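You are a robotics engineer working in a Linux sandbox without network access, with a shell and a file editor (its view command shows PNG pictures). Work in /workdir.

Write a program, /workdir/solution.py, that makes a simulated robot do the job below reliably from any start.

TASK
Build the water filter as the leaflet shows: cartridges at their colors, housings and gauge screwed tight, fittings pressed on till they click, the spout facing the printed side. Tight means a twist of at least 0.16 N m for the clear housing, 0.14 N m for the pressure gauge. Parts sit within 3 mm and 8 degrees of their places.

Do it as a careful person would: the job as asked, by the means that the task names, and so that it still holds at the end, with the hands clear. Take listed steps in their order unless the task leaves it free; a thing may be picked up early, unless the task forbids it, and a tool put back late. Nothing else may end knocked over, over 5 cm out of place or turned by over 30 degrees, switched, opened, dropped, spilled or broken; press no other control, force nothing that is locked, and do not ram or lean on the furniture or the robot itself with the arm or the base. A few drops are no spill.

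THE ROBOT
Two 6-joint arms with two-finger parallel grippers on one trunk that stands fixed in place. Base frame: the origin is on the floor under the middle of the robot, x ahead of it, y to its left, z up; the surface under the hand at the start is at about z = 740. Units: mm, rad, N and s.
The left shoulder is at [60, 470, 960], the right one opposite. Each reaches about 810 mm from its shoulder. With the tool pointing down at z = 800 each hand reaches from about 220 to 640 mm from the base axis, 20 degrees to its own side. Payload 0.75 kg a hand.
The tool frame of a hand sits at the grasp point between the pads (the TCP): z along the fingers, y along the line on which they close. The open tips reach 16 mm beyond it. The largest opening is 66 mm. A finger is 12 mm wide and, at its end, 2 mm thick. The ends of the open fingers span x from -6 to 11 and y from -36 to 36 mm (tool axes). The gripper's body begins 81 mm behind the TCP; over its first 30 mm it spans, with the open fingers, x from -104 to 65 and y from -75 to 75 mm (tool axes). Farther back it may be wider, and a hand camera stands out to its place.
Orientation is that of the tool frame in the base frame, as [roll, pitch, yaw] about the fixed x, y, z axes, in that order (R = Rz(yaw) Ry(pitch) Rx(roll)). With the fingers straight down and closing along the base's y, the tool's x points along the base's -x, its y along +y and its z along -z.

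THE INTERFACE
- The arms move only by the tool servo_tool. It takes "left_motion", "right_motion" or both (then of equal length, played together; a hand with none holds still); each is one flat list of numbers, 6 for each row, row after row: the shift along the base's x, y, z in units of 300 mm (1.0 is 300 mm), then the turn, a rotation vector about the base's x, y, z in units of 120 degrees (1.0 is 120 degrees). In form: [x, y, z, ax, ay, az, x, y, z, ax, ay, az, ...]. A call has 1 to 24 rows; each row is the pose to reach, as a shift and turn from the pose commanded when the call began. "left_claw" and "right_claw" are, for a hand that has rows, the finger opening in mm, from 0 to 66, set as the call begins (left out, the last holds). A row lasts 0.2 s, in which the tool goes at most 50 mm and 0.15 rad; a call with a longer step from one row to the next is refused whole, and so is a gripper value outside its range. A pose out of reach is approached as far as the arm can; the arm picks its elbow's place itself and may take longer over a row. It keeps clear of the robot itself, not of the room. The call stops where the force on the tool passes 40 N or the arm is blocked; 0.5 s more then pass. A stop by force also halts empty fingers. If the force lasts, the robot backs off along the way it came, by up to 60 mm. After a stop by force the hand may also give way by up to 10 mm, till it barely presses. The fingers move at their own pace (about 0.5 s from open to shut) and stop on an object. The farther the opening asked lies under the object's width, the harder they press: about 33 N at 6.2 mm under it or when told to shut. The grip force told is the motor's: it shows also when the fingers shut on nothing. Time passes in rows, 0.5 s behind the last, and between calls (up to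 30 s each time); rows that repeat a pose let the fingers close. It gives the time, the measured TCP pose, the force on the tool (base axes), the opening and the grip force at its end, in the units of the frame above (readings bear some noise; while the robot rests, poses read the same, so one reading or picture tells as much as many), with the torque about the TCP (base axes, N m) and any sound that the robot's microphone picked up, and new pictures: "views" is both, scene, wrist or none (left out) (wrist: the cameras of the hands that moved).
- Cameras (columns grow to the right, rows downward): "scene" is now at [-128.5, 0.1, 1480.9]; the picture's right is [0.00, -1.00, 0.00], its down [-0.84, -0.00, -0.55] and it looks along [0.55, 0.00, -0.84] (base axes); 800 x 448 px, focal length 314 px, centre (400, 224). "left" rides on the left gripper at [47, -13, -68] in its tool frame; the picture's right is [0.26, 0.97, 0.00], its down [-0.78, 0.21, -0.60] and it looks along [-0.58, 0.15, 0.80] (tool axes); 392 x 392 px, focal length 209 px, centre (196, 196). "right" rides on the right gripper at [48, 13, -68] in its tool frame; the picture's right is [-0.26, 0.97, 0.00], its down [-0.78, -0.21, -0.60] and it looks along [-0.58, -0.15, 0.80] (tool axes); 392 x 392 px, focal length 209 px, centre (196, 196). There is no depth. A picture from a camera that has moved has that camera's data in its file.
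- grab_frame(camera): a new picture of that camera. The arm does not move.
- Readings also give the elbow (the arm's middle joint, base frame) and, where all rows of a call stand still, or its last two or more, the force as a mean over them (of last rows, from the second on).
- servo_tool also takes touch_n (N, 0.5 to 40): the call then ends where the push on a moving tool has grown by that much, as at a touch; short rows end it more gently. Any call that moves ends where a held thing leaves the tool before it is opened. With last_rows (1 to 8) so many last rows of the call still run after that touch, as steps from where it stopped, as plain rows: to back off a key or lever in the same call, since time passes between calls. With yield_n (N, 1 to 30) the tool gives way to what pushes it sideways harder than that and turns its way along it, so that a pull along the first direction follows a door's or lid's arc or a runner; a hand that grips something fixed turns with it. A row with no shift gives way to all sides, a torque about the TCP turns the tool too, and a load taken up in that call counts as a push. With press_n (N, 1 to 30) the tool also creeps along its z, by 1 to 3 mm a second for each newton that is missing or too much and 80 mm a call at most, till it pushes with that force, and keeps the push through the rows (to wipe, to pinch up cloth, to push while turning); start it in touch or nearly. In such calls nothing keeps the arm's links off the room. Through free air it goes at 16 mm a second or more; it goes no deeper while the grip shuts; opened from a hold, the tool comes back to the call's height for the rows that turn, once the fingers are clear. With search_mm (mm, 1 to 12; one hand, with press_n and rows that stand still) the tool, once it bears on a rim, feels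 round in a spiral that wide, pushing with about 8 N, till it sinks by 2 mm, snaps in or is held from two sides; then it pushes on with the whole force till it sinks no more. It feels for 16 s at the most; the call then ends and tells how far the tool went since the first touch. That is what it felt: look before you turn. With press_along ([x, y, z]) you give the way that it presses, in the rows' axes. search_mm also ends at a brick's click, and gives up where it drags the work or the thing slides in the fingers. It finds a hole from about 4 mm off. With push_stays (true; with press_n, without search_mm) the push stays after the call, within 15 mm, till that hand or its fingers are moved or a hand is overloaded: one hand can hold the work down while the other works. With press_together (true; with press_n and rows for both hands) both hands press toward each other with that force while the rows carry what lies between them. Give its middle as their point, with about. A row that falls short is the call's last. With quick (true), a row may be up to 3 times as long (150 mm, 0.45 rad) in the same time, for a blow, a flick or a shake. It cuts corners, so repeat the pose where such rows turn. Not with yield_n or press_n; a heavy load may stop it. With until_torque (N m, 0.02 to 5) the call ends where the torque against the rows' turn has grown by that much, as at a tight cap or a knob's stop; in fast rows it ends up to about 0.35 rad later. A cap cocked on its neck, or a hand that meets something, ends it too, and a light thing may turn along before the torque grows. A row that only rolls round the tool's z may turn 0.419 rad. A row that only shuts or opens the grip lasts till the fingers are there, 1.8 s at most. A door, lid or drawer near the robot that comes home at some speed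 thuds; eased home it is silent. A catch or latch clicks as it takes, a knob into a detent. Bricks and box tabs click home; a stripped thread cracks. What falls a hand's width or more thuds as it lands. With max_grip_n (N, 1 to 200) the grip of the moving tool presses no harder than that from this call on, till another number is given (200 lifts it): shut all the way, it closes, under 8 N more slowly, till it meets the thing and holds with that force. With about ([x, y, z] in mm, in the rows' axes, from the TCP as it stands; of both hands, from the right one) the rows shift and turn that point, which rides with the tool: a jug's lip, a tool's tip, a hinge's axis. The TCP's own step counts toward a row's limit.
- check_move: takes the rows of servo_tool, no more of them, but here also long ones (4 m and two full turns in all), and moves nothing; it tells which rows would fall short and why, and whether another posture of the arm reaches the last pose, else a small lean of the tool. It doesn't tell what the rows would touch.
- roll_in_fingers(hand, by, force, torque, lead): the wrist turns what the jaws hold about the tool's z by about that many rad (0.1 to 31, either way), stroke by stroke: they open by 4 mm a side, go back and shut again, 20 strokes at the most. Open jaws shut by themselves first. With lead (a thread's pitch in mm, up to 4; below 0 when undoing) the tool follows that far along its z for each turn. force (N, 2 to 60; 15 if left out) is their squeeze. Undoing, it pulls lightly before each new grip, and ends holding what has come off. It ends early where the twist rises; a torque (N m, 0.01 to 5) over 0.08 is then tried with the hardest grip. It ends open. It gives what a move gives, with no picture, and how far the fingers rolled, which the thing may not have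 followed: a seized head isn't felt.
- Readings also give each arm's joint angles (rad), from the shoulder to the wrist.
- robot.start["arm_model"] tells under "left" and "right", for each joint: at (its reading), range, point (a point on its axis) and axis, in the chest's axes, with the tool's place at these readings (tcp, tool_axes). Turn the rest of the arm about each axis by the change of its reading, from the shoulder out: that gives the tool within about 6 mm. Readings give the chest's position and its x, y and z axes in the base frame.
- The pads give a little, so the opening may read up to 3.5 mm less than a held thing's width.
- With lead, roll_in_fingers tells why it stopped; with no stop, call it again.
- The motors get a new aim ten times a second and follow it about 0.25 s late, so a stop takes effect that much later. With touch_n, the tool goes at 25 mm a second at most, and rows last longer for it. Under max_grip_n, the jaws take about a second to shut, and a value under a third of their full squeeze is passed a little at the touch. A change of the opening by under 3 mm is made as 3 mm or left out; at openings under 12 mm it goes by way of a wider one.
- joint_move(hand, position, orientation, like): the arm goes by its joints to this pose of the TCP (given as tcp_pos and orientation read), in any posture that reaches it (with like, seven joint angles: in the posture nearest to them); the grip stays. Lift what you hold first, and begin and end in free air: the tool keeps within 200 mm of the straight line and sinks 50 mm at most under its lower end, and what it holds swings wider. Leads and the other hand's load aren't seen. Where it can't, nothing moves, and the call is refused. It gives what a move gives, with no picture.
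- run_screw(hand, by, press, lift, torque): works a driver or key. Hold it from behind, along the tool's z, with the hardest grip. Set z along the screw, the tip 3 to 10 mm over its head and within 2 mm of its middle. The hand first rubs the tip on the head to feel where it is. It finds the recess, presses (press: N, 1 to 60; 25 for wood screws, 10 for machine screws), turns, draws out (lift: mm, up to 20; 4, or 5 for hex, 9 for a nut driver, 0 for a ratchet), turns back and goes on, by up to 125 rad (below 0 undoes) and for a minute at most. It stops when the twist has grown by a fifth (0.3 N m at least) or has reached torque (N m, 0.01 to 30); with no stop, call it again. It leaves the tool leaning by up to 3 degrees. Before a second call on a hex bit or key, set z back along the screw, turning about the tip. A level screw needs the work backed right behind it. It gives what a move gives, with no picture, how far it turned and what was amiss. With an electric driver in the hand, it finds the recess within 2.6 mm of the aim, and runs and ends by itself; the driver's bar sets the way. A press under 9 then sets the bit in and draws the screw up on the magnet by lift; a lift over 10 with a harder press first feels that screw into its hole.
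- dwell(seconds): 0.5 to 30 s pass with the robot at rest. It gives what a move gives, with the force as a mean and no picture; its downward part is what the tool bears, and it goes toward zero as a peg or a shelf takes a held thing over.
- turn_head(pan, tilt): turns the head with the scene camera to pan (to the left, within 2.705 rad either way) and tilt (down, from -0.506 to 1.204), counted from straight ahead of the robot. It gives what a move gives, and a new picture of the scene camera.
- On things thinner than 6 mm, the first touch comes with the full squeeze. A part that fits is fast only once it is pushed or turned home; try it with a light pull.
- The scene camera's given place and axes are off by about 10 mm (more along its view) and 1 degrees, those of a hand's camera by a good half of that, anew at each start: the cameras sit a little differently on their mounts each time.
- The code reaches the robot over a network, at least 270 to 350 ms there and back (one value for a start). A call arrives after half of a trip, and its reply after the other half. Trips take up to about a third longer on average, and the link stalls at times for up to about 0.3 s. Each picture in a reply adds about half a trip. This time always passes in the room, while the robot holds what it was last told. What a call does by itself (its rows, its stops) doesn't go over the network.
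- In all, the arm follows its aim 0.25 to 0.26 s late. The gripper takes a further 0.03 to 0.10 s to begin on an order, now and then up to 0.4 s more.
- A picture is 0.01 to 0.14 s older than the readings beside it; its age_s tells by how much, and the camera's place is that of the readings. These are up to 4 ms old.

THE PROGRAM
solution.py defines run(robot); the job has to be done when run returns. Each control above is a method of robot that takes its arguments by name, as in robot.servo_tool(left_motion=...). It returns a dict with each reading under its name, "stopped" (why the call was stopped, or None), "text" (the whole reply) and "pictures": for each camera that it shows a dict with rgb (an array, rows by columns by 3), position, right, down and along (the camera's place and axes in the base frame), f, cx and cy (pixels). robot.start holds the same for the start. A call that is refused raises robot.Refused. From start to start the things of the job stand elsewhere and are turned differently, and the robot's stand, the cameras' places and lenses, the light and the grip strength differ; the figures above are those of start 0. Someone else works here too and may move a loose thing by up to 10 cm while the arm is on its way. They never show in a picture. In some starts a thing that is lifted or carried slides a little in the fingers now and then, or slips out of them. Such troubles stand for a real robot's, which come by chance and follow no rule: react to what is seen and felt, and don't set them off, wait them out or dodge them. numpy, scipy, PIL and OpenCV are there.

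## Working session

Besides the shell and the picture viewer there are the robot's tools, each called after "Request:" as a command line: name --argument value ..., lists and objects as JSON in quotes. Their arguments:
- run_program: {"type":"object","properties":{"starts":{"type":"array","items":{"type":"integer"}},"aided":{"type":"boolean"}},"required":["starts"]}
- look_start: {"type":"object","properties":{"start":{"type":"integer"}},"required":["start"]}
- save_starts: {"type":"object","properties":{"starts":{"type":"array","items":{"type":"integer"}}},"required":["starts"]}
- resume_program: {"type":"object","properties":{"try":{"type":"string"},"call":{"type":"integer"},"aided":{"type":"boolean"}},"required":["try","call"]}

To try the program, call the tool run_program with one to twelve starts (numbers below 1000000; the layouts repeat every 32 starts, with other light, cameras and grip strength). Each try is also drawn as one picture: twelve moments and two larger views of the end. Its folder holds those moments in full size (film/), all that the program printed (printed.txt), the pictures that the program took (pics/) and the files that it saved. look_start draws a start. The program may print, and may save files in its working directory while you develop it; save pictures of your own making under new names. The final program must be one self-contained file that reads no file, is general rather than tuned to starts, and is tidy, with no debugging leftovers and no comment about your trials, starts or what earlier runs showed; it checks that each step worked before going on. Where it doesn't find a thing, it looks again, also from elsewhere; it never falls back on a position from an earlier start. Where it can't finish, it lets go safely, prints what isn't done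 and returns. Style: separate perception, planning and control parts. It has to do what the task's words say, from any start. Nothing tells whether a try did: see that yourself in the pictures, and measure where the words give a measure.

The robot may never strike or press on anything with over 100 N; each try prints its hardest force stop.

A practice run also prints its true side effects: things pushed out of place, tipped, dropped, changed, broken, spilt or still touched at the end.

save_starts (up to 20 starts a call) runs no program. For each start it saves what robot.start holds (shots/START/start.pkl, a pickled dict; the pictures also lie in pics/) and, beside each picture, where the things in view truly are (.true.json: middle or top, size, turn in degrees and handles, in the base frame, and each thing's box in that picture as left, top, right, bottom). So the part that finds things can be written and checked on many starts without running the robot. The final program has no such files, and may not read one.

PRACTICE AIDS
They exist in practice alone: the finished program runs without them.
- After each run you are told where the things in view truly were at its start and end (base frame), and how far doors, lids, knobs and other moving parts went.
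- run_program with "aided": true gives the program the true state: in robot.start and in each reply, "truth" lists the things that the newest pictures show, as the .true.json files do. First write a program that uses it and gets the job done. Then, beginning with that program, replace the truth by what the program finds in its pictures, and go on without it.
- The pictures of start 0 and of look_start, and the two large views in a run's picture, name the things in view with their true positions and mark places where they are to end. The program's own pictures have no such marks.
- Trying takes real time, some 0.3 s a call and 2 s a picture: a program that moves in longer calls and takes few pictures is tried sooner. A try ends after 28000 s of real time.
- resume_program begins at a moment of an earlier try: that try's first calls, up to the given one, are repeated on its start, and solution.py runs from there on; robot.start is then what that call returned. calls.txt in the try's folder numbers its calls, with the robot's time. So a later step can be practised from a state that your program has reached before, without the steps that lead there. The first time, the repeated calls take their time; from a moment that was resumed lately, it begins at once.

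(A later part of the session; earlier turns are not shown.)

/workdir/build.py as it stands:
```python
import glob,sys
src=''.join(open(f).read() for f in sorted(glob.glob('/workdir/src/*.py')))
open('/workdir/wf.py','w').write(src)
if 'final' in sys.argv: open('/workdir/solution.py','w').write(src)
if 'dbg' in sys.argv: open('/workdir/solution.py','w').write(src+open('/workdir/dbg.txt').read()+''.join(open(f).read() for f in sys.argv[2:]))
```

```bash
cd /workdir; cat src/30_space.py src/32_planner.py
```

```text
# ======================================================================================== planning

HOVER = 40.0
BODY_POINTS = surface_points(HAND_BODY, 20)
APPROACH_POINTS = surface_points(HAND_BODY + [solid.moved(pose(z=-HOVER)) for solid in HAND_BODY], 22)
ROBOT_BULK = [(box((-300, 190), (-700, 700), (765, 838), 'mask'), np.eye(4))] + [
    (drum(105, -130, 60, 'mask'), SHOULDER[hand]) for hand in HANDS]


@cache
def finger_points(opening):
    tips, roots = finger_solids(opening)[:2], finger_solids(opening)[2:]
    return np.vstack([tips[0].vertices[:4], tips[1].vertices[:4], surface_points(tips, 8), surface_points(roots, 16)])


class Relief:
    """Height map of everything that the hands must keep off."""
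    CELL, CORNER, SHAPE = 2.0, np.array([-100.0, -950.0]), (650, 950)

    def __init__(self, pieces):
        self.heights = np.zeros(self.SHAPE, np.float32)
        self._grown = {}
        for solid, T in [*pieces, *ROBOT_BULK]:
            cells = self.cells(carry(T, solid.vertices))
            low = cells.min(0)
            inside = np.zeros(cells.max(0) - low + 1, np.uint8)
            cv2.fillConvexPoly(inside, cv2.convexHull((cells - low)[:, ::-1].astype(np.int32)), 1)
            cells = np.argwhere(inside) + low
            planes = solid.planes @ inverse(T)
            roofs = planes[planes[:, 2] > 0.25]
            tops = (-(roofs[:, 3] + (cells * self.CELL + self.CORNER) @ roofs[:, :2].T) / roofs[:, 2]).min(1)
            np.maximum.at(self.heights, tuple(cells.T), tops)

    def cells(self, points):
        return np.rint((points[..., :2] - self.CORNER) / self.CELL).astype(np.int32).clip(0, np.subtract(self.SHAPE, 1))

    def grown(self, margin):
        if margin not in self._grown:
            disc = cv2.getStructuringElement(cv2.MORPH_ELLIPSE, (2 * int(margin / self.CELL) + 1,) * 2)
            self._grown[margin] = cv2.dilate(self.heights, disc) + min(margin, 25)
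        return self._grown[margin]

    def clear(self, points, margin, floor=0.0):
        """Whether all points (last but one axis) keep the margin from things, and `floor` from the table."""
        cells = self.cells(points)
        return (points[..., 2] > np.maximum(self.grown(margin)[cells[..., 0], cells[..., 1]], TABLE_Z + floor)).all(-1)

    def room(self, T, opening):
        """For each tool pose: 0 if the hand would touch on its way in, 1 if it just fits, up to 3 if it has plenty of room."""
        grades = np.zeros(len(T), int)
        for first in range(0, len(T), 500):
            batch = T[first:first + 500].astype(np.float32)
            fingers, body = carry(batch, finger_points(round(opening))), carry(batch, APPROACH_POINTS)
            fits = self.clear(fingers, 2.5, 1.2) & self.clear(body, 8, 6)
            grades[first:first + 500] = fits * (1 + self.clear(fingers, 8) * 1 + self.clear(body, 22, 14))
        return grades


def posture_cost(q):
    """How poorly the arm works in these postures; infinite beyond its limits and near its singular ones."""
    shoulder, elbow, wrist = q[..., 1], q[..., 2], q[..., 4]
    usable = ((q > JOINT_LOW + 0.1) & (q < JOINT_HIGH - (0.1, 0.025, 0.35, 0.1, 0.1, 0.1))).all(-1) & (elbow > 0.48) & (wrist > 0.33)
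    cost = (3 * (0.95 - elbow).clip(0) ** 2 + 2 * (0.7 - wrist).clip(0) ** 2 + (wrist - 1.7).clip(0)
            + 15 * (shoulder - 1.1).clip(0) + 0.2 * q[..., 3] ** 2 + 0.02 * q[..., 5] ** 2)
    return np.where(usable, cost, np.inf)


def lean(T):
    """The angle between the fingers and straight down."""
    return np.arccos((-T[..., 2, 2]).clip(-1, 1))


@dataclass(eq=False)
class Grasp:
    """A way to hold a part: the tool's pose in the part's frame, and whether it serves to put the part in place."""
    tool: np.ndarray
    width: float
    opening: float
    force: float
    final: bool


def spares_hand(kind, tool):
    """Whether the part stays clear of the hand's body when the tool is at this pose in the part's frame."""
    points = np.c_[carry(inverse(tool), kind.skin), np.ones(len(kind.skin))]
    return all((points @ solid.planes.T).max(1).min() > 5 for solid in HAND_BODY)


def pinches(kind, site, width, tilts, final=(-20, 45), floor=None, force=200.0, spare=8.0):
    """Grasps that close along the y axis of `site` and tilt about it. `floor` is a surface under the fingertips."""
    grasps = []
    for tilt in tilts:
        reach = 5.4 * np.cos(tilt * DEG) + 4.9 * abs(np.sin(tilt * DEG))
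        rise = 0 if floor is None else max(0, floor + 1.8 + reach - site[2, 3])
        tool = site @ pose(z=rise) @ rot_y(np.pi - tilt * DEG) @ pose(*-PAD)
        if spares_hand(kind, tool):
            grasps.append(Grasp(tool, width, min(width + 2 * spare, MAX_OPENING), force,
                                final is not None and final[0] <= tilt <= final[1]))
    return grasps


@cache
def grasps_of(kind):
    upright, any_tilt, sides = (-50, -45, -40, -35, *range(-30, 61, 10)), range(-130, 131, 10), (0, np.pi)
    if kind is SEAL:
        return pinches(kind, pose(z=5), 30, upright, floor=0, force=5)
    if kind is CAP:
        return pinches(kind, pose(z=13), 22, upright, floor=9)
    if kind is HOUSING:
        return (pinches(kind, pose(z=119), 57.6, any_tilt, (-5, 25))
                + [grasp for z in (92, 62, 32, 9) for grasp in pinches(kind, pose(z=z), 56.5, any_tilt, None)])
    if kind is BASE:
        return [grasp for post in POSTS for turn in np.arange(0, 360, 15) * DEG
                for grasp in pinches(kind, pose(*post, 35) @ rot_z(turn), 46, range(0, 51, 10), floor=PLATE_TOP + 1.5)]
    if kind is ELBOW:
        return [grasp for side in sides for grasp in
                pinches(kind, pose(z=20.7) @ rot_z(side), 21.2, upright)
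                + pinches(kind, pose(z=14.8) @ rot_z(side + 9 * DEG) @ rot_x(np.pi / 2), 29.7, range(0, 360, 15), None)
                + pinches(kind, pose(z=14.8) @ rot_z(side - 9 * DEG) @ rot_x(np.pi / 2), 29.7, range(0, 360, 15), None)
                + [grasp for roll in (-9 * DEG, 9 * DEG) for grasp in
                   pinches(kind, rot_z(roll) @ pose(8.6, 0, 20.7) @ rot_z(side + np.pi / 2), 38.4, any_tilt, None)]]
    if kind is SPOUT:
        tilts = [sign * tilt for sign in (-1, 1) for tilt in (45, 50, 55, 70, 85, 100, 115)]
        return [grasp for turn in range(0, 360, 15) for grasp in
                pinches(kind, pose(z=16) @ rot_z(turn * DEG), 34, tilts if turn % 180 in (75, 90, 105) else (45, 50), (40, 55), spare=11)]
    height = {GAUGE: 26, RED_CAP: 12, KNOB: 14}.get(kind, 72)
    return pinches(kind, pose(z=height), 2 * kind.radius, upright if len(kind.rests) == 1 else any_tilt)


@cache
def pushes_of(kind):
    """Tool poses (part's frame) to push a fitting down with the fingertips, and the opening to come in with.

    On the spout's hub the fingers close round the tube, so that they can't slide off.
    """
    top, opening, ahead = (HUB_TOP + 4, 24.0, 4.0) if kind is SPOUT else (kind.height, 0.0, 0.0)
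    tools = [pose(z=top) @ rot_z(turn * DEG) @ pose(ahead) @ rot_y(np.pi - tilt * DEG) @ pose(*-FINGERTIP) @ pose(4.9 * (tilt > 0))
             for turn in range(0, 360, 15) for tilt in (0, 10, 20, 30, 45, 50, 55)]
    return np.array([tool for tool in tools if spares_hand(kind, tool)]), opening


MOST_WRIST_BEND = 2.12


@dataclass
class Move:
    """One pick and place. `turn` picks one of the part's poses that are alike; `rest` is None if it goes on the base."""
    hand: str
    grasp: Grasp
    turn: np.ndarray
    target: np.ndarray
    rest: int
    cost: float


@dataclass
class Clearing:
    """An area that a part is to be put out of, marked by pieces, and the pose that the base is going to have."""
    pieces: list
    base: np.ndarray


def built(base, places):
    """The pieces of a base at this pose that carries the parts of these places."""
    return [(solid, base) for solid in BASE.solids] + [
        (solid, base @ place.mount(place.lodge)) for place in places for solid in place.kind.solids]


class Planner:
    """Chooses hands, grasps, resting spots and ways. `restlessness` blurs the costs, so that what failed is not repeated."""
    REGRASP_COST = 2.5

    def __init__(self, world):
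        self.world, self.calibration = world, world.calibration
        self.dice, self.restlessness = np.random.default_rng(0), 0.0

    def relief(self, *without):
        return Relief(self.world.pieces(without))

    def pose_costs(self, hand, T, opening, relief, rise=25.0, lean_weight=1.0):
        """The cost of working with the tool at each pose, which is entered from `rise` above."""
        flat = T.reshape(-1, 4, 4)
        costs = np.where(lean(flat) < 95 * DEG, lean_weight * (lean(flat) / 0.8) ** 2 + (flat[:, 2, 1] / 0.4) ** 2, np.inf)
        for height, back in ((0, 0), (rise, 0), (4, HOVER)):
            alive = np.flatnonzero(np.isfinite(costs))
            costs[alive] += posture_cost(self.calibration.joints(hand, raised(backed(flat[alive], back), height))) / 3
        alive = np.flatnonzero(np.isfinite(costs))
        costs[alive] += np.array([np.inf, 1.2, 0.5, 0])[relief.room(flat[alive], opening)]
        costs += self.restlessness * (self.dice.random() + self.dice.random(len(costs)))
        return costs.reshape(T.shape[:-2])

    def grasp_costs(self, kind, poses, relief, **options):
        """Costs for part poses of any shape, with two more axes: hand and grasp."""
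        return np.stack([np.stack([self.pose_costs(hand, poses @ grasp.tool, grasp.opening, relief, **options)
                                   for grasp in grasps_of(kind)], -1) for hand in HANDS], -2)

    def free_spots(self, kind, rest, relief):
        """Spots on the table with room for a part, spread out and at all turns, and the cost of their crowding."""
        outline = carry(kind.rests[rest], kind.vertices).astype(np.float32)
        outline = outline[ConvexHull(outline[:, :2]).vertices]
        outline = np.linspace(outline, np.roll(outline, 1, 0), 4, endpoint=False).reshape(-1, 3)
        outline = outline[np.unique(np.round(outline[:, :2] / 15), axis=0, return_index=True)[1]]
        grid = np.array(list(product(np.arange(250, 680, 15.0), np.arange(-600, 601, 15.0))))
        gaps = cv2.distanceTransform((relief.heights == 0).astype(np.uint8), cv2.DIST_L2, 5) * relief.CELL
        spots, rooms = [], []
        for yaw in np.linspace(0, 2 * np.pi, 1 if rest == 0 and kind.round else 18, endpoint=False):
            points = carry(on_table(*grid.T, yaw), np.vstack([outline, outline / 2]))
            room = gaps[tuple(np.moveaxis(relief.cells(points), -1, 0))].min(1) * self.world.lies_on_table(points, 30).all(1)
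            while room.max() > 22:
                x, y = grid[room.argmax()]
                spots.append(on_table(x, y, yaw))
                rooms.append(room.max())
                room[length(grid - (x, y)) < 0.25 * abs(y) + 35] = 0
        return np.reshape(spots, (-1, 4, 4)), (1 - np.array(rooms) / 70).clip(0)

    def resting_costs(self, kind, rest, relief):
        """Poses to put a part down in (spot, alike) and the costs of holding it there."""
        spots, crowding = self.free_spots(kind, rest, relief)
        states = kind.alike(spots @ kind.rests[rest], 24 if rest == 0 else 4)
        wobble = 8.0 * (kind is SPOUT and rest == 0)
        return states, self.grasp_costs(kind, states, relief) + crowding.reshape(-1, 1, 1, 1) + wobble

    def transfer(self, thing, place, postures, clearing=None):
        """The first move of the cheapest way to get a part to its place, by way of the table where that is better.

        With a clearing, that move has to end on the table, outside of it.
        """
        kind, grasps, around = thing.kind, grasps_of(thing.kind), self.relief(thing)
        turns = kind.alike(np.eye(4))
        picks = self.grasp_costs(kind, thing.pose @ turns, around)
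        if np.isinf(picks).all():
            return None
        for h, hand in enumerate(HANDS):
            q = self.calibration.joints(hand, thing.pose @ turns[:, None] @ np.array([grasp.tool for grasp in grasps]))
            picks[:, h] += 0.05 * np.nan_to_num(np.abs(q - postures[hand])[..., 3:].sum(-1))
        seats = kind.alike((clearing.base if clearing else self.world.base.pose) @ place.mount(place.release))
        inserts = self.grasp_costs(kind, seats, Relief([]) if clearing else around, lean_weight=4.0,
                                   rise=place.entry - place.release + 20)
        inserts[..., [not grasp.final for grasp in grasps]] = np.inf
        onward, tables = inserts.min(0), []
        options = [] if clearing else [(onward, seats[inserts.argmin(0)], None)]
        relief = Relief(self.world.pieces([thing]) + clearing.pieces) if clearing else around
        for rest in range(len(kind.rests)):
            if options and min((picks.min(0) + ends).min() for ends, _, _ in options) < (9 if rest else self.REGRASP_COST):
                break
            tables.append(self.resting_costs(kind, rest, relief))
            for table_rest, (states, costs) in [*enumerate(tables)] * 3:
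                if len(states):
                    worth = (costs + onward).min((1, 2, 3), keepdims=True).clip(0, 30 if clearing else np.inf)
                    puts = (costs + worth + self.REGRASP_COST).reshape(-1, *onward.shape)
                    options.append((puts.min(0), states.reshape(-1, 4, 4)[puts.argmin(0)], table_rest))
                    onward = np.minimum(onward, puts.min(0))
        totals = picks.min(0) + np.reshape([ends for ends, _, _ in options], (-1, *onward.shape))
        for k, h, g in np.argwhere(np.isfinite(totals))[np.argsort(totals[np.isfinite(totals)])[:20]]:
            _, targets, rest = options[k]
            hand, tool, turn = HANDS[h], grasps[g].tool, turns[picks[:, h, g].argmin()]
            over = raised(targets[h, g], 20 if rest is not None else place.entry - place.release + 15)
            if self.route(hand, *self.calibration.joints(hand, np.array([thing.pose @ turn, over]) @ tool), around,
                          grasps[g].width, carry(inverse(tool), kind.skin)) is not None:
                return Move(hand, grasps[g], turn, targets[h, g], rest, totals[k, h, g])
        return None

    def can_take(self, thing, relief):
        return np.isfinite(self.grasp_costs(thing.kind, thing.kind.alike(thing.pose), relief)).any()

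    def hemmed_in(self, base, places):
        """The loose parts that the base, standing at this pose, would keep the hands from when their turn comes."""
        last = {place.kind: k for k, place in enumerate(places)}
        return [thing for thing in self.world.loose() if length(thing.pose[:2, 3] - base[:2, 3]) < 380
                and not self.can_take(thing, Relief(self.world.leaflet.pieces + built(base, places[:last[thing.kind]])))]

    def obstacle(self, thing):
        """A loose part whose removal would let a hand get at the thing, or help to; None if there is none."""
        near = sorted((other for other in self.world.loose() if other is not thing),
                      key=lambda other: length(other.pose[:2, 3] - thing.pose[:2, 3]))[:6]
        for count in range(1, len(near) + 1):
            if self.can_take(thing, self.relief(thing, *near[:count])):
                return near[count - 1]
        return None

    def best_pose(self, poses, opening, relief, hands=HANDS, **options):
        """The hand and the tool pose that suit best, or None."""
        costs = np.array([self.pose_costs(hand, poses, opening, relief, **options) for hand in hands])
        h, k = np.unravel_index(costs.argmin(), costs.shape)
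        return (hands[h], poses[k]) if np.isfinite(costs[h, k]) else None

    def screwing(self, head, opening, relief):
        """The hand, and the range of its last joint, to turn a part whose head is at this point (tool straight down)."""
        best = (0, None)
        for hand in HANDS:
            q = np.tile(self.calibration.joints(hand, pose(*head) @ rot_y(np.pi)), (31, 1))
            q[:, 5] = np.linspace(-150, 150, 31) * DEG
            if np.isfinite(posture_cost(q[15])):
                free = relief.room(self.calibration.tool(hand, q), opening) > 0
                edges = np.flatnonzero(np.diff(np.r_[0, free, 0])).reshape(-1, 2)
                for first, end in edges[np.diff(edges)[:, 0] > 6]:
                    best = max(best, (end - first + 10 / (1 + posture_cost(q[15])), (hand, q[first, 5], q[end - 1, 5])),
                               key=lambda item: item[0])
        return best[1]

    # ---- ways

    def lifted(self, hand, q, height, radius):
        """Postures from q straight up by `height`, drawn in where the arm would get too stretched, then to `radius`."""
        T, shoulder = self.calibration.tool(hand, q), self.calibration.shoulder(hand)[:3, 3]
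        wrist = T[:3, 3] - HAND_LENGTH * T[:3, 2] - shoulder
        rises = np.r_[np.arange(12, min(height, 40), 12), np.arange(45, height, 30), height]
        radii = np.minimum(length(wrist[:2]), np.sqrt(max(597, length(wrist)) ** 2 - (wrist[2] + rises) ** 2))
        rises, radii = np.r_[rises, height], np.r_[radii, min(radii[-1], radius)]
        shifts = np.outer(radii / length(wrist[:2]) - 1, wrist[:2])
        way = np.vstack([q, self.calibration.joints(hand, pose(*shifts.T, rises) @ T)])
        way[:, 4] = way[:, 4].clip(None, max(q[4], MOST_WRIST_BEND))
        return way

    def route(self, hand, start, goal, relief, opening, load=None):
        """Postures that lead from start to goal over all things; `load` are points of a held part (tool frame)."""
        points = np.vstack([finger_points(round(opening)), BODY_POINTS] + ([] if load is None else [load]))
        lowest = [carry(self.calibration.tool(hand, q), points)[:, 2].min() for q in (start, goal)]
        far = length(forward(start)[:2, 3] - forward(goal)[:2, 3]) > 150
        heights = np.roll(np.arange(30, 280, 30), -3 * far)
        for margin, radius, cruise in product((25, 12), (600, 430, 300), TABLE_Z + heights):
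            up, down = (self.lifted(hand, q, max(cruise - z, 0), radius) for q, z in zip((start, goal), lowest))
            across = np.linspace(up[-1], down[-1], 30)
            if not ((across > JOINT_LOW) & (across < JOINT_HIGH)).all() or np.vstack([up, down])[:, 4].min() < 0.25:
                continue
            ends = np.vstack([part for way in (up, down) for part in (np.linspace(way[-2], way[-1], 8), way[way[:, 4] == MOST_WRIST_BEND])])
            if (relief.clear(carry(self.calibration.tool(hand, across), points), margin, margin).all()
                    and relief.clear(carry(self.calibration.tool(hand, ends), points), margin / 2).all()):
                way = np.vstack([up, up[-1:], down[-1:], down[::-1]])
                return way[np.r_[True, length(np.diff(way, axis=0)) > 1e-4]][1:]
        return None

    def lookout(self, hand, work, thing):
        """A posture near the working pose from which the hand's camera sees the thing well, from above."""
        best, mount, relief = (-np.inf, None), self.calibration.mount(hand), self.relief()
        points = carry(thing.pose, thing.kind.skin)
        for swing, back, rise in product((0, 25, 50), (55, 90, 130), (0, 25, 50, 90)):
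            T = raised(backed(work @ rot_y(-swing * DEG), back), rise)
            q = self.calibration.joints(hand, T)
            seen, sight = carry(inverse(T @ mount), points), points.mean(0) - (T @ mount)[:3, 3]
            above = carry(T, finger_points(MAX_OPENING))[:, 2].min() > points[:, 2].max() + 12
            if above and np.isfinite(posture_cost(q)) and relief.room(T[None], MAX_OPENING)[0] > 1:
                score = (np.mean((np.abs(seen[:, :2]) < 0.85 * seen[:, 2:]).all(1)) - (back + rise + swing) / 600
                         + min(-sight[2] / length(sight), 0.85))
                best = max(best, (score, q), key=lambda item: item[0])
        return best[1]

    def viewpoints(self, hand, point, relief, distances=(260, 420), count=1200):
        """Safe postures, high over the table, from which the hand's camera looks at a point."""
        dice, mount = np.random.default_rng(1), self.calibration.mount(hand)
        offset = point - SHOULDER[hand][:3, 3]
        T = (rot_z(np.arctan2(offset[1], offset[0]) + dice.uniform(-1, 1, count))
             @ rot_y(np.pi - dice.uniform(0, 0.9, count)) @ rot_z(dice.uniform(-2.8, 2.8, count)))
        sight = carry(T @ mount, (0, 0.22, 1)) - (T @ mount)[:, :3, 3]
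        T = pose(*(point - sight * dice.uniform(*distances, (count, 1)) - (T @ mount)[:, :3, 3]).T) @ T
        q = self.calibration.joints(hand, T)
        points = carry(T, np.vstack([finger_points(MAX_OPENING), BODY_POINTS])[::3])
        return q[(posture_cost(q) < 1.5) & (sight[:, 2] < -0.65) & relief.clear(points, 40, 165)]

    def overlook(self, point, distances=(260, 420)):
        """The hand and the posture that look down on a point most steeply, or None."""
        relief = self.relief()
        views = [(self.calibration.camera(hand, q)[2, 2] + length(SHOULDER[hand][:3, 3] - point) / 1000, hand, q)
                 for hand in HANDS for q in self.viewpoints(hand, point, relief, distances)]
        return min(views, key=lambda item: item[0])[1:] if views else None

    def calibration_postures(self, hand, relief, count):
        """Views of the base that together tell most about the arm's errors."""
        candidates = self.viewpoints(hand, carry(self.calibration.base, (0, 0, PLATE_TOP)), relief)[:120]
        weights = [self.calibration.sensitivity(lambda: self.calibration.camera(hand, q)) / np.repeat((0.5, 0.003), 3)[:, None]
                   for q in candidates]
        covariance, chosen = np.diag(Calibration.PRIOR ** 2), []
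        for _ in range(min(count, len(candidates))):
            k = np.argmax([np.linalg.det(np.eye(6) + A @ covariance @ A.T) for A in weights])
            A = weights[k]
            covariance = covariance - covariance @ A.T @ np.linalg.solve(np.eye(6) + A @ covariance @ A.T, A @ covariance)
            chosen.append(candidates[k])
        return sorted(chosen, key=lambda q: q[5])

    # ---- where the base should stand

    def base_costs(self, bases, places):
        """How hard the open steps would be with the base at each of these poses."""
        total = np.zeros(len(bases))
        for place in places:
            at = carry(bases, (*place.xy, 0))
            total += ((290 - at[:, 0]).clip(0) / 20) ** 2
            total += ((110 - np.abs(carry(inverse(self.world.leaflet.pose), at)[:, 0])).clip(0) / 40) ** 2
            if place.kind is SPOUT:
                tools = [grasp.tool for grasp in grasps_of(SPOUT) if grasp.final and grasp.tool[1, 2] < -0.7]
                poses, relief = bases[:, None] @ place.mount(place.release) @ tools, Relief(self.world.leaflet.pieces)
                total += 2 * np.min([self.pose_costs(hand, poses, 56, relief, 40, 0) for hand in HANDS], (0, 2)).clip(0, 25)
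                continue
            sources = [thing.pose[:2, 3] for thing in self.world.loose(place.kind)]
            upright = 520 if place.kind is HOUSING else 545
            limit = upright + {HOUSING: 42, GAUGE: 25}.get(place.kind, 130)
            costs = []
            for hand in HANDS:
                shoulder = SHOULDER[hand][:2, 3]
                reach = length(at[:, :2] - shoulder)
                relay = np.mean([np.clip((length(source - shoulder) - 580) / 60, 0, 2.5) for source in sources] or [0])
                costs.append(((reach - upright + 15).clip(0) / 60) ** 2 + relay * (1 if len(place.kind.rests) == 1 else 0.4)
                             + (reach > limit) * (15 + (reach - limit) / 10))
            total += np.min(costs, 0)
        corners = carry(bases, [(x, y, 0) for x in (-150, 150) for y in (-68, 68)])
        return np.where((self.world.lies_on_table(corners, 12) & (corners[..., 0] > 215)).all(1), total, 1e4)

    def base_drags(self, places):
        """Ways to drag the base to a better place: (poses on the way, parts that are in the way), best first."""
        base, shifts = self.calibration.base, np.arange(-260, 261, 20.0)
        steps = np.array(list(product(shifts, shifts, np.arange(-120, 121, 10) * DEG)))
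        pivot = carry(base, (*POSTS[1], 0))

        def dragged(step):
            return pose(*pivot) @ pose(step[..., 0], step[..., 1]) @ rot_z(step[..., 2]) @ pose(*-pivot) @ base

        gains = min(self.base_costs(base[None], places)[0], 300) - self.base_costs(dragged(steps), places) - (
            3 + length(steps[:, :2]) / 100 + 1.5 * np.abs(steps[:, 2]))
        things = self.world.loose() + [self.world.leaflet]
        skins = [carry(thing.pose, thing.kind.skin) for thing in things]
        skins = [skin[skin[:, 2] < skin[:, 2].min() + 80][:, :3] for skin in skins]
        skins = [skin[np.unique(np.round(skin[:, :2] / 10), axis=0, return_index=True)[1]] for skin in skins]
        firsts = np.cumsum([0] + [len(skin) for skin in skins[:-1]])
        points = np.vstack(skins)
        needed = np.minimum(base_gaps(base[None], points)[0] - 3, 18)
        ranked = []
        for k in np.argsort(-gains)[:2500]:
            if gains[k] <= max([0] + sorted(item[0] for item in ranked)[-40:-39]):
                break
            way = dragged(steps[k] * np.linspace(0, 1, 9)[:, None])
            hit = np.add.reduceat((base_gaps(way, points) < needed).any(0), firsts) > 0
            blockers = [thing for thing, flag in zip(things, hit) if flag]
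            if not hit[-1] and gains[k] > 3 * len(blockers):
                ranked.append((gains[k] - 3 * len(blockers), way, blockers))
        return [item[1:] for item in sorted(ranked, key=lambda item: -item[0])[:40]]

    def base_grasp(self, way, without):
        """The hand and grasp to drag the base along these poses, or None."""
        grasps = grasps_of(BASE)
        tools = np.array([grasp.tool for grasp in grasps])
        here, around = self.relief(*without), self.relief(self.world.base, *without)
        costs = np.array([self.pose_costs(hand, way[0] @ tools, MAX_OPENING, here) for hand in HANDS])
        costs += np.abs(carry(tools, PAD)[:, 0]) / 40
        for h, hand in enumerate(HANDS):
            alive = np.flatnonzero(np.isfinite(costs[h]))
            poses = way[::2, None] @ tools[alive]
            costs[h, alive] += self.pose_costs(hand, poses, MAX_OPENING, around).mean(0)
            costs[h, alive[(np.abs(np.diff(self.calibration.joints(hand, poses), axis=0)) > 1).any((0, 2))]] = np.inf
        h, g = np.unravel_index(costs.argmin(), costs.shape)
        return (HANDS[h], grasps[g]) if np.isfinite(costs[h, g]) else None


def base_gaps(bases, points):
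    """Distances of points from the base plate, for each of its poses."""
    beyond = np.abs(carry(inverse(bases), points)[..., :2]) - (150, 68)
    return length(beyond.clip(0)) + beyond.max(-1).clip(None, 0)
```

```bash
cd /workdir; cat src/40_control.py; cat dbg.txt; cat dv.py; cat t25.py
```

```text
# ========================================================================================= control

class Mishap(Exception):
    """A step did not go as it should."""


class Link:
    """The connection to the robot, its newest reading, and the clicks heard so far."""

    def __init__(self, robot):
        self.robot, self.reading, self.clicks = robot, robot.start, 0

    def call(self, control, **arguments):
        try:
            self.reading = getattr(self.robot, control)(**arguments)
        except self.robot.Refused as refusal:
            raise Mishap(f'{control} was refused: {refusal}')
        self.clicks += any(word in str(self.reading.get('heard', '')) for word in ('snap', 'click'))
        return self.reading

    def overview(self):
        return self.call('turn_head', pan=0.0, tilt=0.87)


STIFFNESS = np.array([43, 265, 227, 10.4, 37.1, 10.4])
EVERY_JOINT = np.ones(6)


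class Arm:
    """One soft arm. A joint moves only once its command is beyond the edge of a band of friction around it.

    Poses are true tool poses; `point` is the point of the tool frame that has to be exact.
    """

    def __init__(self, link, hand, calibration):
        self.link, self.hand, self.calibration = link, hand, calibration
        self.bias, self.drag = np.zeros((2, 6)), 5.0
        self.resync()

    def read(self, name):
        return self.link.reading[f'{self.hand}_{name}']

    @property
    def q(self):
        return joint_reading(self.link.reading, self.hand)

    @property
    def tool(self):
        return self.calibration.tool(self.hand, self.q)

    @property
    def width(self):
        return self.read('gripper_width')

    def posture(self, T):
        q = self.calibration.joints(self.hand, T)
        if not ((q > JOINT_LOW) & (q < JOINT_HIGH)).all():
            raise Mishap('a pose is out of reach')
        return q

    def error(self, T, point):
        tool = self.tool
        return np.r_[carry(T, point) - carry(tool, point), rotation_vector(T @ inverse(tool))]

    def edge(self, q, direction):
        """How far the commands lead the joints when these just slide in the given directions (0: rest mid-band)."""
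        weight = gravity_torques(q)
        middle = weight * (0, -0.16, -0.09, -0.56, -0.3, 0) + (0, -0.17, 0, 0, 0, 0)
        half = np.array([0.16, 0.5 + 0.08 * abs(weight[1]), 0.44, 0.15, 0.22, 0.21])
        return (middle + direction * half) * DEG + self.bias[0] * (1 - direction) / 2 + self.bias[1] * (1 + direction) / 2

    def bearing(self):
        """The upward force on the tool, from the torque of the shoulder, less that joint's friction on the way down."""
        axes, origins, frames = joint_axes(self.q)
        return -axes[1] @ np.cross(origins[3], self.read('ft_force')) / length(frames[-1][:2, 3]) - self.drag

    # ---- commands

    def resync(self):
        """Makes the robot's commanded pose a known one, at which the arm rests."""
        self.command = self.q + self.edge(self.q, 0 * EVERY_JOINT)
        T = SHOULDER[self.hand] @ forward(self.command)
        self.link.call('joint_move', hand=self.hand, position=T[:3, 3].tolist(),
                       orientation=Rotation.from_matrix(T[:3, :3]).as_euler('xyz').tolist(),
                       like=np.insert(self.command * JOINT_SIGN[self.hand], 2, 0).tolist())

    @staticmethod
    def subdivide(commands):
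        """The rows that lead through the commands without a step that is too long."""
        rows = []
        for start, end in zip(commands, commands[1:]):
            most_turn, count = (0.4 if np.allclose(start[:5], end[:5], 0, 1e-9) else 0.14), 1
            while True:
                poses = forward(np.linspace(start, end, count + 1))
                steps = np.array([between(A, B) for A, B in zip(poses, poses[1:])])
                excess = max(length(steps[:, :3]).max() / 45, length(steps[:, 3:]).max() / most_turn,
                             np.abs(end - start).max() / count / 0.4)
                if excess <= 1:
                    break
                count = int(count * excess) + 1
            rows += list(np.linspace(start, end, count + 1)[1:])
        return rows

    def send(self, commands, claw=None, **options):
        """Plays joint commands. False if a torque limit ended them."""
        rows = self.subdivide([self.command, *commands])
        if claw is not None:
            options[self.hand + '_claw'] = float(claw)
        while rows:
            count, start = len(rows) if len(rows) <= 24 else 18, forward(self.command)
            motion = [np.r_[(T - start)[:3, 3] / 300, rotation_vector(T @ inverse(start)) / (120 * DEG)]
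                      for T in forward(rows[:count])]
            reading = self.link.call('servo_tool', **{self.hand + '_motion': np.ravel(motion).tolist()}, **options)
            self.command, rows = rows[count - 1], rows[count:]
            if reading['stopped'] or 'out of reach' in reading['text']:
                self.resync()
                if 'the torque grew' in str(reading['stopped']):
                    return False
                raise Mishap(reading['stopped'] or 'a pose is out of reach')
        return True

    def follow(self, postures, **options):
        """Goes through free air by way of these postures, and learns about friction from where it ends."""
        start = self.q
        steps = np.diff([start, *postures], axis=0)
        commands = [q + self.edge(q, (step / max(0.04 * np.abs(step).max(), 0.02 * DEG)).clip(-1, 1))
                    for q, step in zip(postures, steps)]
        self.send(commands + commands[-1:], **options)
        last, direction = steps[-1], np.sign(steps[-1])
        miss = self.command - self.q - self.edge(self.q, direction)
        sliding = np.abs(last) > max(0.15 * DEG, 0.04 * np.abs(last).max())
        for joint in np.flatnonzero(sliding & (np.abs(miss) < 0.6 * DEG)):
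            self.bias[int(last[joint] > 0), joint] += 0.15 * miss[joint]
        self.bias = self.bias.clip(-0.35 * DEG, 0.35 * DEG)
        if last[1] > 0.2 * DEG and self.q[1] - start[1] > DEG:
            self.drag += 0.3 * self.bearing()

    def line(self, T, step=12.0, **options):
        start = self.tool
        change = between(start, T)
        count = int(max(length(change[:3]) / step, length(change[3:]) / 0.12)) + 1
        self.follow([self.posture(blend(start, T, share)) for share in np.linspace(0, 1, count + 1)[1:]], **options)

    def rise(self, height, **options):
        self.line(raised(self.tool, height), **options)

    def relax(self):
        self.send([self.q + self.edge(self.q, 0 * EVERY_JOINT)])

    def photograph(self):
        self.send([self.command], views='wrist')
        return self.link.reading

    def grip(self, force):
        self.send([self.command] * (4 if force > 100 else 8 if force > 8 else 14), claw=0, max_grip_n=force)

    def open(self, opening):
        self.send([self.command] * 3, claw=opening, max_grip_n=200)

    def roll(self, angle, pace, **options):
        count = int(abs(angle) / pace) + 1
        return self.send(self.command + np.outer(np.linspace(0, angle, count + 1)[1:], np.eye(6)[5]), **options)

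    def strain(self, q, force, point):
        """The command at which the tool, standing at q, presses with the force."""
        lead = jacobian(q, point)[:3].T @ force / 1000 / STIFFNESS
        return q + self.edge(q, (lead / (0.3 * DEG)).clip(-1, 1)) + lead

    def twisting(self):
        """The torque (N m) with which the wrist's last joint pulls beyond its friction."""
        return STIFFNESS[5] * (self.command - self.q - self.edge(self.q, EVERY_JOINT))[5]

    # ---- fine motion

    def correction(self, J, wanted, reluctance, joints):
        """The joint motion that gives the wanted one, preferring joints that are about to slide, and the lead it needs."""
        q, count = self.q, len(joints)
        lead = self.command - q
        slack = np.r_[(self.edge(q, EVERY_JOINT) - lead)[joints], (lead - self.edge(q, -EVERY_JOINT))[joints]].clip(0)
        penalty = np.diag(1 / np.tile(reluctance, 2) / DEG + slack / (0.37 * DEG) ** 2)
        both = nnls(np.vstack([np.hstack([J, -J]), penalty]), np.r_[wanted, np.zeros(2 * count)], maxiter=500)[0]
        motion = both[:count] - both[count:]
        lead = np.where(motion > 0, slack[:count], -slack[count:]) * np.where(np.abs(motion) > 0.3 * DEG, 1, 0.7)
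        return np.where(np.abs(motion) > 0.02 * DEG, 0.8 * motion + lead, 0)

    def nudge(self, T, point):
        weights = 1 / np.array([0.3, 0.3, 0.7, 0.5 * DEG, 0.5 * DEG, 0.7 * DEG])
        self.send([self.command + self.correction(jacobian(self.q, point) * weights[:, None], self.error(T, point) * weights,
                                                  np.full(6, 1.5), np.arange(6))])

    def settle(self, T, point, tolerance=0.7, tries=8):
        for _ in range(tries):
            if length(self.error(T, point) / (1, 1, 2, 1.7 * DEG, 1.7 * DEG, 2.5 * DEG)) < tolerance:
                break
            self.nudge(T, point)

    def glide(self, T, point, step=3.0, limit=4.0):
        """Creeps straight down to T until it meets something; gives the height that is left."""
        left = -self.error(T, point)[2]
        for _ in range(12 + int(left)):
            if left < 0.6:
                break
            self.nudge(raised(T, max(0, left - step)), point)
            before, left = left, -self.error(T, point)[2]
            if before - left < 0.3 * min(step, before) and self.bearing() > limit:
                break
        return left

    def line_up(self, T, point):
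        """Sets all joints but the shoulder so that the shoulder alone will bring the tool down to T."""
        weights, others = 1 / np.array([0.2, 0.2, 0.6 * DEG, 0.6 * DEG, DEG]), np.array([0, 2, 3, 4, 5])
        for _ in range(14):
            q = self.q
            resting = (q + self.edge(q, 0 * EVERY_JOINT))[2]
            for _ in range(3):
                q[1] += (carry(T, point) - carry(self.calibration.tool(self.hand, q), point))[2] / jacobian(q, point)[2, 1]
            tool, J, command = self.calibration.tool(self.hand, q), jacobian(q, point), self.command.copy()
            error = np.r_[(carry(T, point) - carry(tool, point))[:2], rotation_vector(T @ inverse(tool))]
            if length(error[:2]) > 0.4 or length(error[2:4]) > 1.2 * DEG:
                J = np.delete(J - np.outer(J[:, 1], J[2] / J[2, 1]), 2, 0)[:, others]
                command[others] += self.correction(J * weights[:, None], error * weights, (0.7, 0.4, 1.5, 1.5, 1.5), others)
            elif abs(command[2] - resting) < 0.15 * DEG:
                break
            if command[2] == self.command[2]:
                command[2] = resting
            self.send([command])

    def sink(self, T, point, step=2.0, limit=4.0):
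        """Lowers the tool by the shoulder alone to the height of T, until it meets something; gives the height left."""
        left = -self.error(T, point)[2]
        for _ in range(30):
            if left < 0.5:
                break
            q, command = self.q, self.command.copy()
            command[1] = max(command[1], (q + self.edge(q, EVERY_JOINT))[1] - 0.1 * DEG)
            command[1] -= min(left, step) / jacobian(q, point)[2, 1]
            self.send([command])
            before, left = left, -self.error(T, point)[2]
            if before - left < 0.3 * min(step, before) and self.bearing() > limit:
                break
        return left

    def enter(self, T, point, depth, limit):
        """Passes exactly through T and goes on down by `depth`; gives the depth that is left."""
        self.line(raised(T, 5), 5)
        self.line_up(T, point)
        return self.sink(raised(T, -depth), point, limit=limit)

    def haul(self, poses):
        """Pulls something heavy along the tool poses, taking most of its weight off the table meanwhile."""
        start, lead = self.tool, jacobian(self.q, PAD)[:3].T @ (0, 0, 5) / 1000 / STIFFNESS
        for T in raised(np.array([start, start, *poses, poses[-1]]), 2):
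            q = self.posture(T)
            self.send(np.linspace(self.command, q + self.edge(q, ((q - self.q) / (0.3 * DEG)).clip(-1, 1)) + lead, 4)[1:])
            lead = (lead + 0.5 * (q - self.q)).clip(-HAUL_TORQUES / STIFFNESS, HAUL_TORQUES / STIFFNESS)
        self.line(poses[-1])


HAUL_TORQUES = np.array([5, 4, 3, 1.5, 2, 1])


# ---------------- DEBUG TAIL
import pickle as _pk, time as _tm, traceback as _tb, os as _os, builtins as _bi
np.set_printoptions(precision=1, suppress=True, linewidth=200)
_OUT = None
def say(*a): _bi.print(*a, file=_OUT, flush=True)
_NAMES = {'blue cap': 'blue centering cap', 'spout': 'chrome spout'}
_S = dict(job=None, n=0, truth=[], pic=0, t0=0)
def _truth(kind, p):
    T = [t for t in _S['truth'] if t['name'] == _NAMES.get(kind.name, kind.name)]
    return min(T, key=lambda t: length(np.array(t['centre']) - p)) if T else None
def _terr(kind, T):
    c = carry(T, (0, 0, kind.height / 2)); t = _truth(kind, c)
    if t is None or length(np.array(t['centre']) - c) > 60: return 'notruth'
    return 'est-true %s tilt %s/%.0f' % (c - t['centre'] - _S.get('off', 0), t.get('tilt'), np.arccos(np.clip(T[2, 2], -1, 1)) / DEG)
def _wrap(cls, name, after=None, before=None):
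    f = getattr(cls, name)
    def g(*a, **k):
        if before: before(*a, **k)
        r = f(*a, **k)
        if after: after(r, *a, **k)
        return r
    setattr(cls, name, staticmethod(g) if isinstance(cls.__dict__[name], staticmethod) else g)
def _state():
    w = _S['job'].world; c = w.calibration
    return dict(cal=(c.state.copy(), c.covariance.copy(), c.mounts), table=w.table.pose, leaflet=w.leaflet.pose, base=w.base.pose,
                parts=[(t.pose, t.rest, t.doubt, None if t.mount is None else t.mount.copy()) for t in w.parts], wood=dict(w.wood))
def _call(r, link, control, **k):
    _S['n'] += 1
    if r.get('truth'): _S['truth'] = r['truth']
    if r.get('heard'): say('      heard', r['heard'])
    if r.get('stopped'): say('      STOP', r['stopped'][:90])
    if 'out of reach' in r['text']: say('      REACH', [l for l in r['text'].split('\n') if 'out of reach' in l])
    if r.get('pictures') and _S['job']:
        _S['pic'] += 1; _pk.dump((r, _state()), open('p%03d.pkl' % _S['pic'], 'wb'))
_wrap(Link, 'call', _call)
def _at(): return '[%d p%d %.0fs]' % (_S['n'], _S['pic'], _tm.time() - _S['t0'])
def _fs(f): return 'FAIL' if f is None else 'share %.2f n%d' % (f.share, f.points)
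_wrap(World, 'refine', lambda r, w, v, t, rad: say('    refine p%d' % _S['pic'], t.kind.name, 'r%.0f' % rad, _fs(r), t.spot[:2, 3], 'rest', t.rest, _terr(t.kind, t.pose)))
_wrap(World, 'measure', lambda r, w, v, t, c, **k: say('    measure p%d' % _S['pic'], t.kind.name, _fs(r), '' if r is None else '%s %s' % (between(t.pose, r.pose) / np.repeat((1, DEG), 3), _terr(t.kind, r.pose))))
_wrap(World, 'measure_held', lambda r, w, v, t, c: say('    held p%d' % _S['pic'], t.kind.name, _fs(r), '' if r is None else '%s %s' % (between(t.pose, r.pose) / np.repeat((1, DEG), 3), _terr(t.kind, r.pose))))
def _ob(w, *a, **k): _S['b'] = w.calibration.base
def _oa(r, w, v, *a, **k):
    t = _truth(BASE, w.base.pose[:3, 3]); b = w.base.pose
    if r and t and length(v.camera[:3, 3] - b[:3, 3]) < 500: _S['off'] = np.r_[b[:2, 3] - t['centre'][:2], 0]
    if not _S.get('quiet'): say('    base p%d' % _S['pic'], _fs(_S.get('fit')) if r else 'FAIL ' + _fs(_S.get('fit')), 'moved', between(_S['b'], b)[[0, 1, 5]] / (1, 1, DEG), '' if t is None else 'est-true %s %.1f' % (b[:2, 3] - t['centre'][:2], wrapped(heading(b) - t['yaw'] * DEG) / DEG))
_wrap(World, 'observe_base', _oa, _ob)
_wrap(View, 'fit', lambda r, *a, **k: _S.update(fit=r))
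_wrap(World, 'calibrate', lambda r, *a: (_S.update(quiet=0), say('  calibrated', r, _at())), lambda *a: _S.update(quiet=1))
def _db(w, *a): _S['miss'] = w.missing()
_wrap(World, 'discover', lambda r, w, *a: _S['miss'] and say('    discover p%d' % _S['pic'], [(t.kind.name, None if t.pose is None else t.spot[:2, 3].round().tolist()) for t in _S['miss']] if len(_S['miss']) < 9 else [t.kind.name for t in w.missing()]), _db)
def _mv(j, t, m):
    T = t.pose @ m.turn @ m.grasp.tool
    say('  pick', t.kind.name, m.hand, 'cost %.1f' % m.cost, 'grasp', grasps_of(t.kind).index(m.grasp), 'w', m.grasp.width, 'lean %.0f>%.0f' % (lean(T) / DEG, lean(m.target @ m.grasp.tool) / DEG), 'to', m.target[:2, 3], 'rest', m.rest, _at())
_wrap(Job, 'pick', None, _mv)
_wrap(Job, 'close_on', lambda r, j, a, T, g: say('    gripped w %.1f err' % a.width, a.error(T, PAD) / np.repeat((1, DEG), 3), 'q', (a.q / DEG).round(), _at()))
def _snap(j, p):
    say('STEP', p, 'part' if p.part else '', _at())
    _pk.dump((_state(), [(None if q.part is None else j.world.parts.index(q.part), q.done) for q in j.places], {h: (a.command, a.bias, a.drag) for h, a in j.arms.items()}), open('s%d.pkl' % _S['n'], 'wb'))
_wrap(Job, 'advance', None, _snap)
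_wrap(Job, 'drag', lambda r, j, way, h, g: say('    dragged', between(way[-1], j.world.base.pose) / np.repeat((1, DEG), 3), _at()), lambda j, way, h, g: say('  drag', h, way[0][:2, 3], way[-1][:2, 3], 'turn %.0f' % (wrapped(heading(way[-1]) - heading(way[0])) / DEG), 'lean %.0f' % (lean(g.tool) / DEG), _at()))
_wrap(Arm, 'enter', lambda r, a, T, p, *d: say('    enter left %.1f' % r, a.error(T, p) / np.repeat((1, DEG), 3), 'F %.1f' % a.bearing(), 'q', (a.q / DEG).round(), _at()))
_wrap(Arm, 'glide', lambda r, a, T, p, *x: say('    glide left %.1f' % r, a.error(T, p) / np.repeat((1, DEG), 3), 'F %.1f' % a.bearing(), _at()))
_wrap(Job, 'press', lambda r, j, a, p, m: say('    press', r, 'dz %.1f F %.1f' % (a.tool[2, 3] - _S['z'], a.bearing()), _at()), lambda j, a, p, m: _S.update(z=a.tool[2, 3]))
_wrap(Job, 'tighten', lambda r, a: say('    tighten', r, 'tw %.2f' % a.twisting(), 'M', a.read('wrist_torque')[2], 'turn %.1f' % ((a.q[5] - _S['z']) / DEG), 'total %.2f' % (_S.pop('roll', 0) / 2 / np.pi), _at()), lambda a: _S.update(z=a.q[5]))
_wrap(Arm, 'roll', lambda r, a, ang, *x, **k: k and _S.update(roll=_S.get('roll', 0) + a.q[5] - _S['q6']), lambda a, *x, **k: _S.update(q6=a.q[5]))
def print(*a): say('!!', *a, _at()); _bi.print(*a)
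def run(robot):
    global _OUT
    _OUT = open('t.txt', 'w'); _S['t0'] = _tm.time()
    try:
        job = _S['job'] = MAKE(robot)
        SETUP(job)
        job.run()
    except Exception:
        say(_tb.format_exc()); _bi.print('CRASH')
def SETUP(job): pass

def MAKE(robot): return Job(robot)
def _resumed(robot, file):
    d = _pk.load(open('/workdir/runs/' + file, 'rb'))
    st = d[1] if '/p' in file else d[0]
    W = World.__new__(World); c = W.calibration = Calibration.__new__(Calibration); c.state, c.covariance, c.mounts = st['cal']
    W.table = Thing(TABLE, st['table']); W.leaflet = Thing(LEAFLET, st['leaflet']); W.base = Thing(BASE, st['base']); W.refuted = []; W.wood = st['wood']
    W.parts = [Thing(k, *p) for k, p in zip(PARTS, st['parts'])]
    init = World.__init__; World.__init__ = lambda self, start: self.__dict__.update(W.__dict__)
    job = Job(robot); World.__init__ = init
    if '/s' in file:
        for p, (i, done) in zip(job.places, d[1]): p.part, p.done = None if i is None else job.world.parts[i], done
        for h, a in job.arms.items(): a.bias, a.drag = d[2][h][1:]
        job.survey = lambda: True
    return job
import os,pickle,glob,time,sys
os.system('python3 /workdir/build.py')
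from wf import *
np.set_printoptions(precision=2,suppress=True,linewidth=170)
def data(s): return pickle.load(open(glob.glob(f'/workdir/runs/02[34]_start{s}/log.pkl')[0],'rb'))
def campose(p): return frame(np.array([p['right'],p['down'],p['along']]).T,p['position'])
def tr(L,name): return [t for t in L[2]['o']['truth'] if t['name']==name]
def draw(view,items,z=2,rot=False,txt=''):
    "items: (solids,T,others)"
    im=cv2.resize(view.image[:,:,::-1].clip(0,255).astype(np.uint8),None,fx=z,fy=z,interpolation=cv2.INTER_CUBIC)
    for solids,T,oth in items:
        P,px,n,st=view.outline(solids,T,oth)
        if not len(P): continue
        d,c=view.edge_offsets(px,n,st,2.5)
        for p,g in zip(px,(abs(d)<1)&(c>.2)): cv2.circle(im,tuple(int(round(v)) for v in (p+.5)*z-.5),1 if z>1.4 else 0,(0,255,0) if g else (0,0,255),-1)
    if rot: im=im[::-1,::-1].copy()
    cv2.putText(im,txt,(4,14),0,.45,(0,255,255)); return im
def sheet(ims,cols,out='/workdir/v/a.png'):
    ims=list(ims)
    while len(ims)%cols: ims.append(np.zeros_like(ims[0]))
    cv2.imwrite(out,np.vstack([np.hstack(ims[i:i+cols]) for i in range(0,len(ims),cols)]))
def getcal(s):
    cal=Calibration.__new__(Calibration); cal.state,cal.covariance,cal.mounts=pickle.load(open('/workdir/cals.pkl','rb'))[s]; return cal
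def sview(cal,L):
    p=L[2]['o']['pictures']['scene']; v=View(p,cal.scene_camera(p))
    v.wood=np.median(v.colours[v.mask([(box((350,700),(-450,450),(739,740),'wood'),np.eye(4))])],0); return v
def restore(st):
    W=World.__new__(World); c=W.calibration=Calibration.__new__(Calibration); c.state,c.covariance,c.mounts=st['cal']
    W.table=Thing(TABLE,st['table']); W.leaflet=Thing(LEAFLET,st['leaflet']); W.base=Thing(BASE,st['base']); W.refuted=[]; W.wood=st['wood']
    W.parts=[Thing(k,*p) for k,p in zip(PARTS,st['parts'])]; return W
def rundir(r): return glob.glob('/workdir/runs/%s'%(r if '_' in str(r) else '%03d_*'%int(r)))[0]
def pic(r,n):
    o,st=pickle.load(open(rundir(r)+'/p%03d.pkl'%n,'rb')); W=restore(st); return W,W.view(o,list(o['pictures'])[0]),o
def snap(r,n):
    st,pl,a=pickle.load(open(rundir(r)+'/s%d.pkl'%n,'rb')); W=restore(st); P=leaflet_steps()
    for p,(i,d) in zip(P,pl): p.part,p.done=None if i is None else W.parts[i],d
    return W,P
def park(h): return PARKED[h]
from dv import *
T,o=pushes_of(SPOUT); print(len(T),sorted(set((lean(T)/DEG).round())),carry(T[:3],PAD),carry(T[:3],FINGERTIP)); print(len(grasps_of(SPOUT)),sum(g.final for g in grasps_of(SPOUT)))
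for s in (0,3,7,14,15,16):
    W,v,o=pic(f'028_start{s}',14 if s not in(3,7) else 15)
    if v.size[0]<500: print(s,'hand'); continue
    old=[t.pose for t in W.parts]
    for t in W.parts: t.pose=None
    t0=time.time(); W.review(v); print(s,'%.1fs'%(time.time()-t0),[(t.kind.name,None if t.pose is None else t.spot[:2,3].round(),t.rest) for t in W.parts if t.pose is None or t.kind is SPOUT or min(length(t.pose[:2,3]-T[:2,3]) for T in old if T is not None)>20])
```

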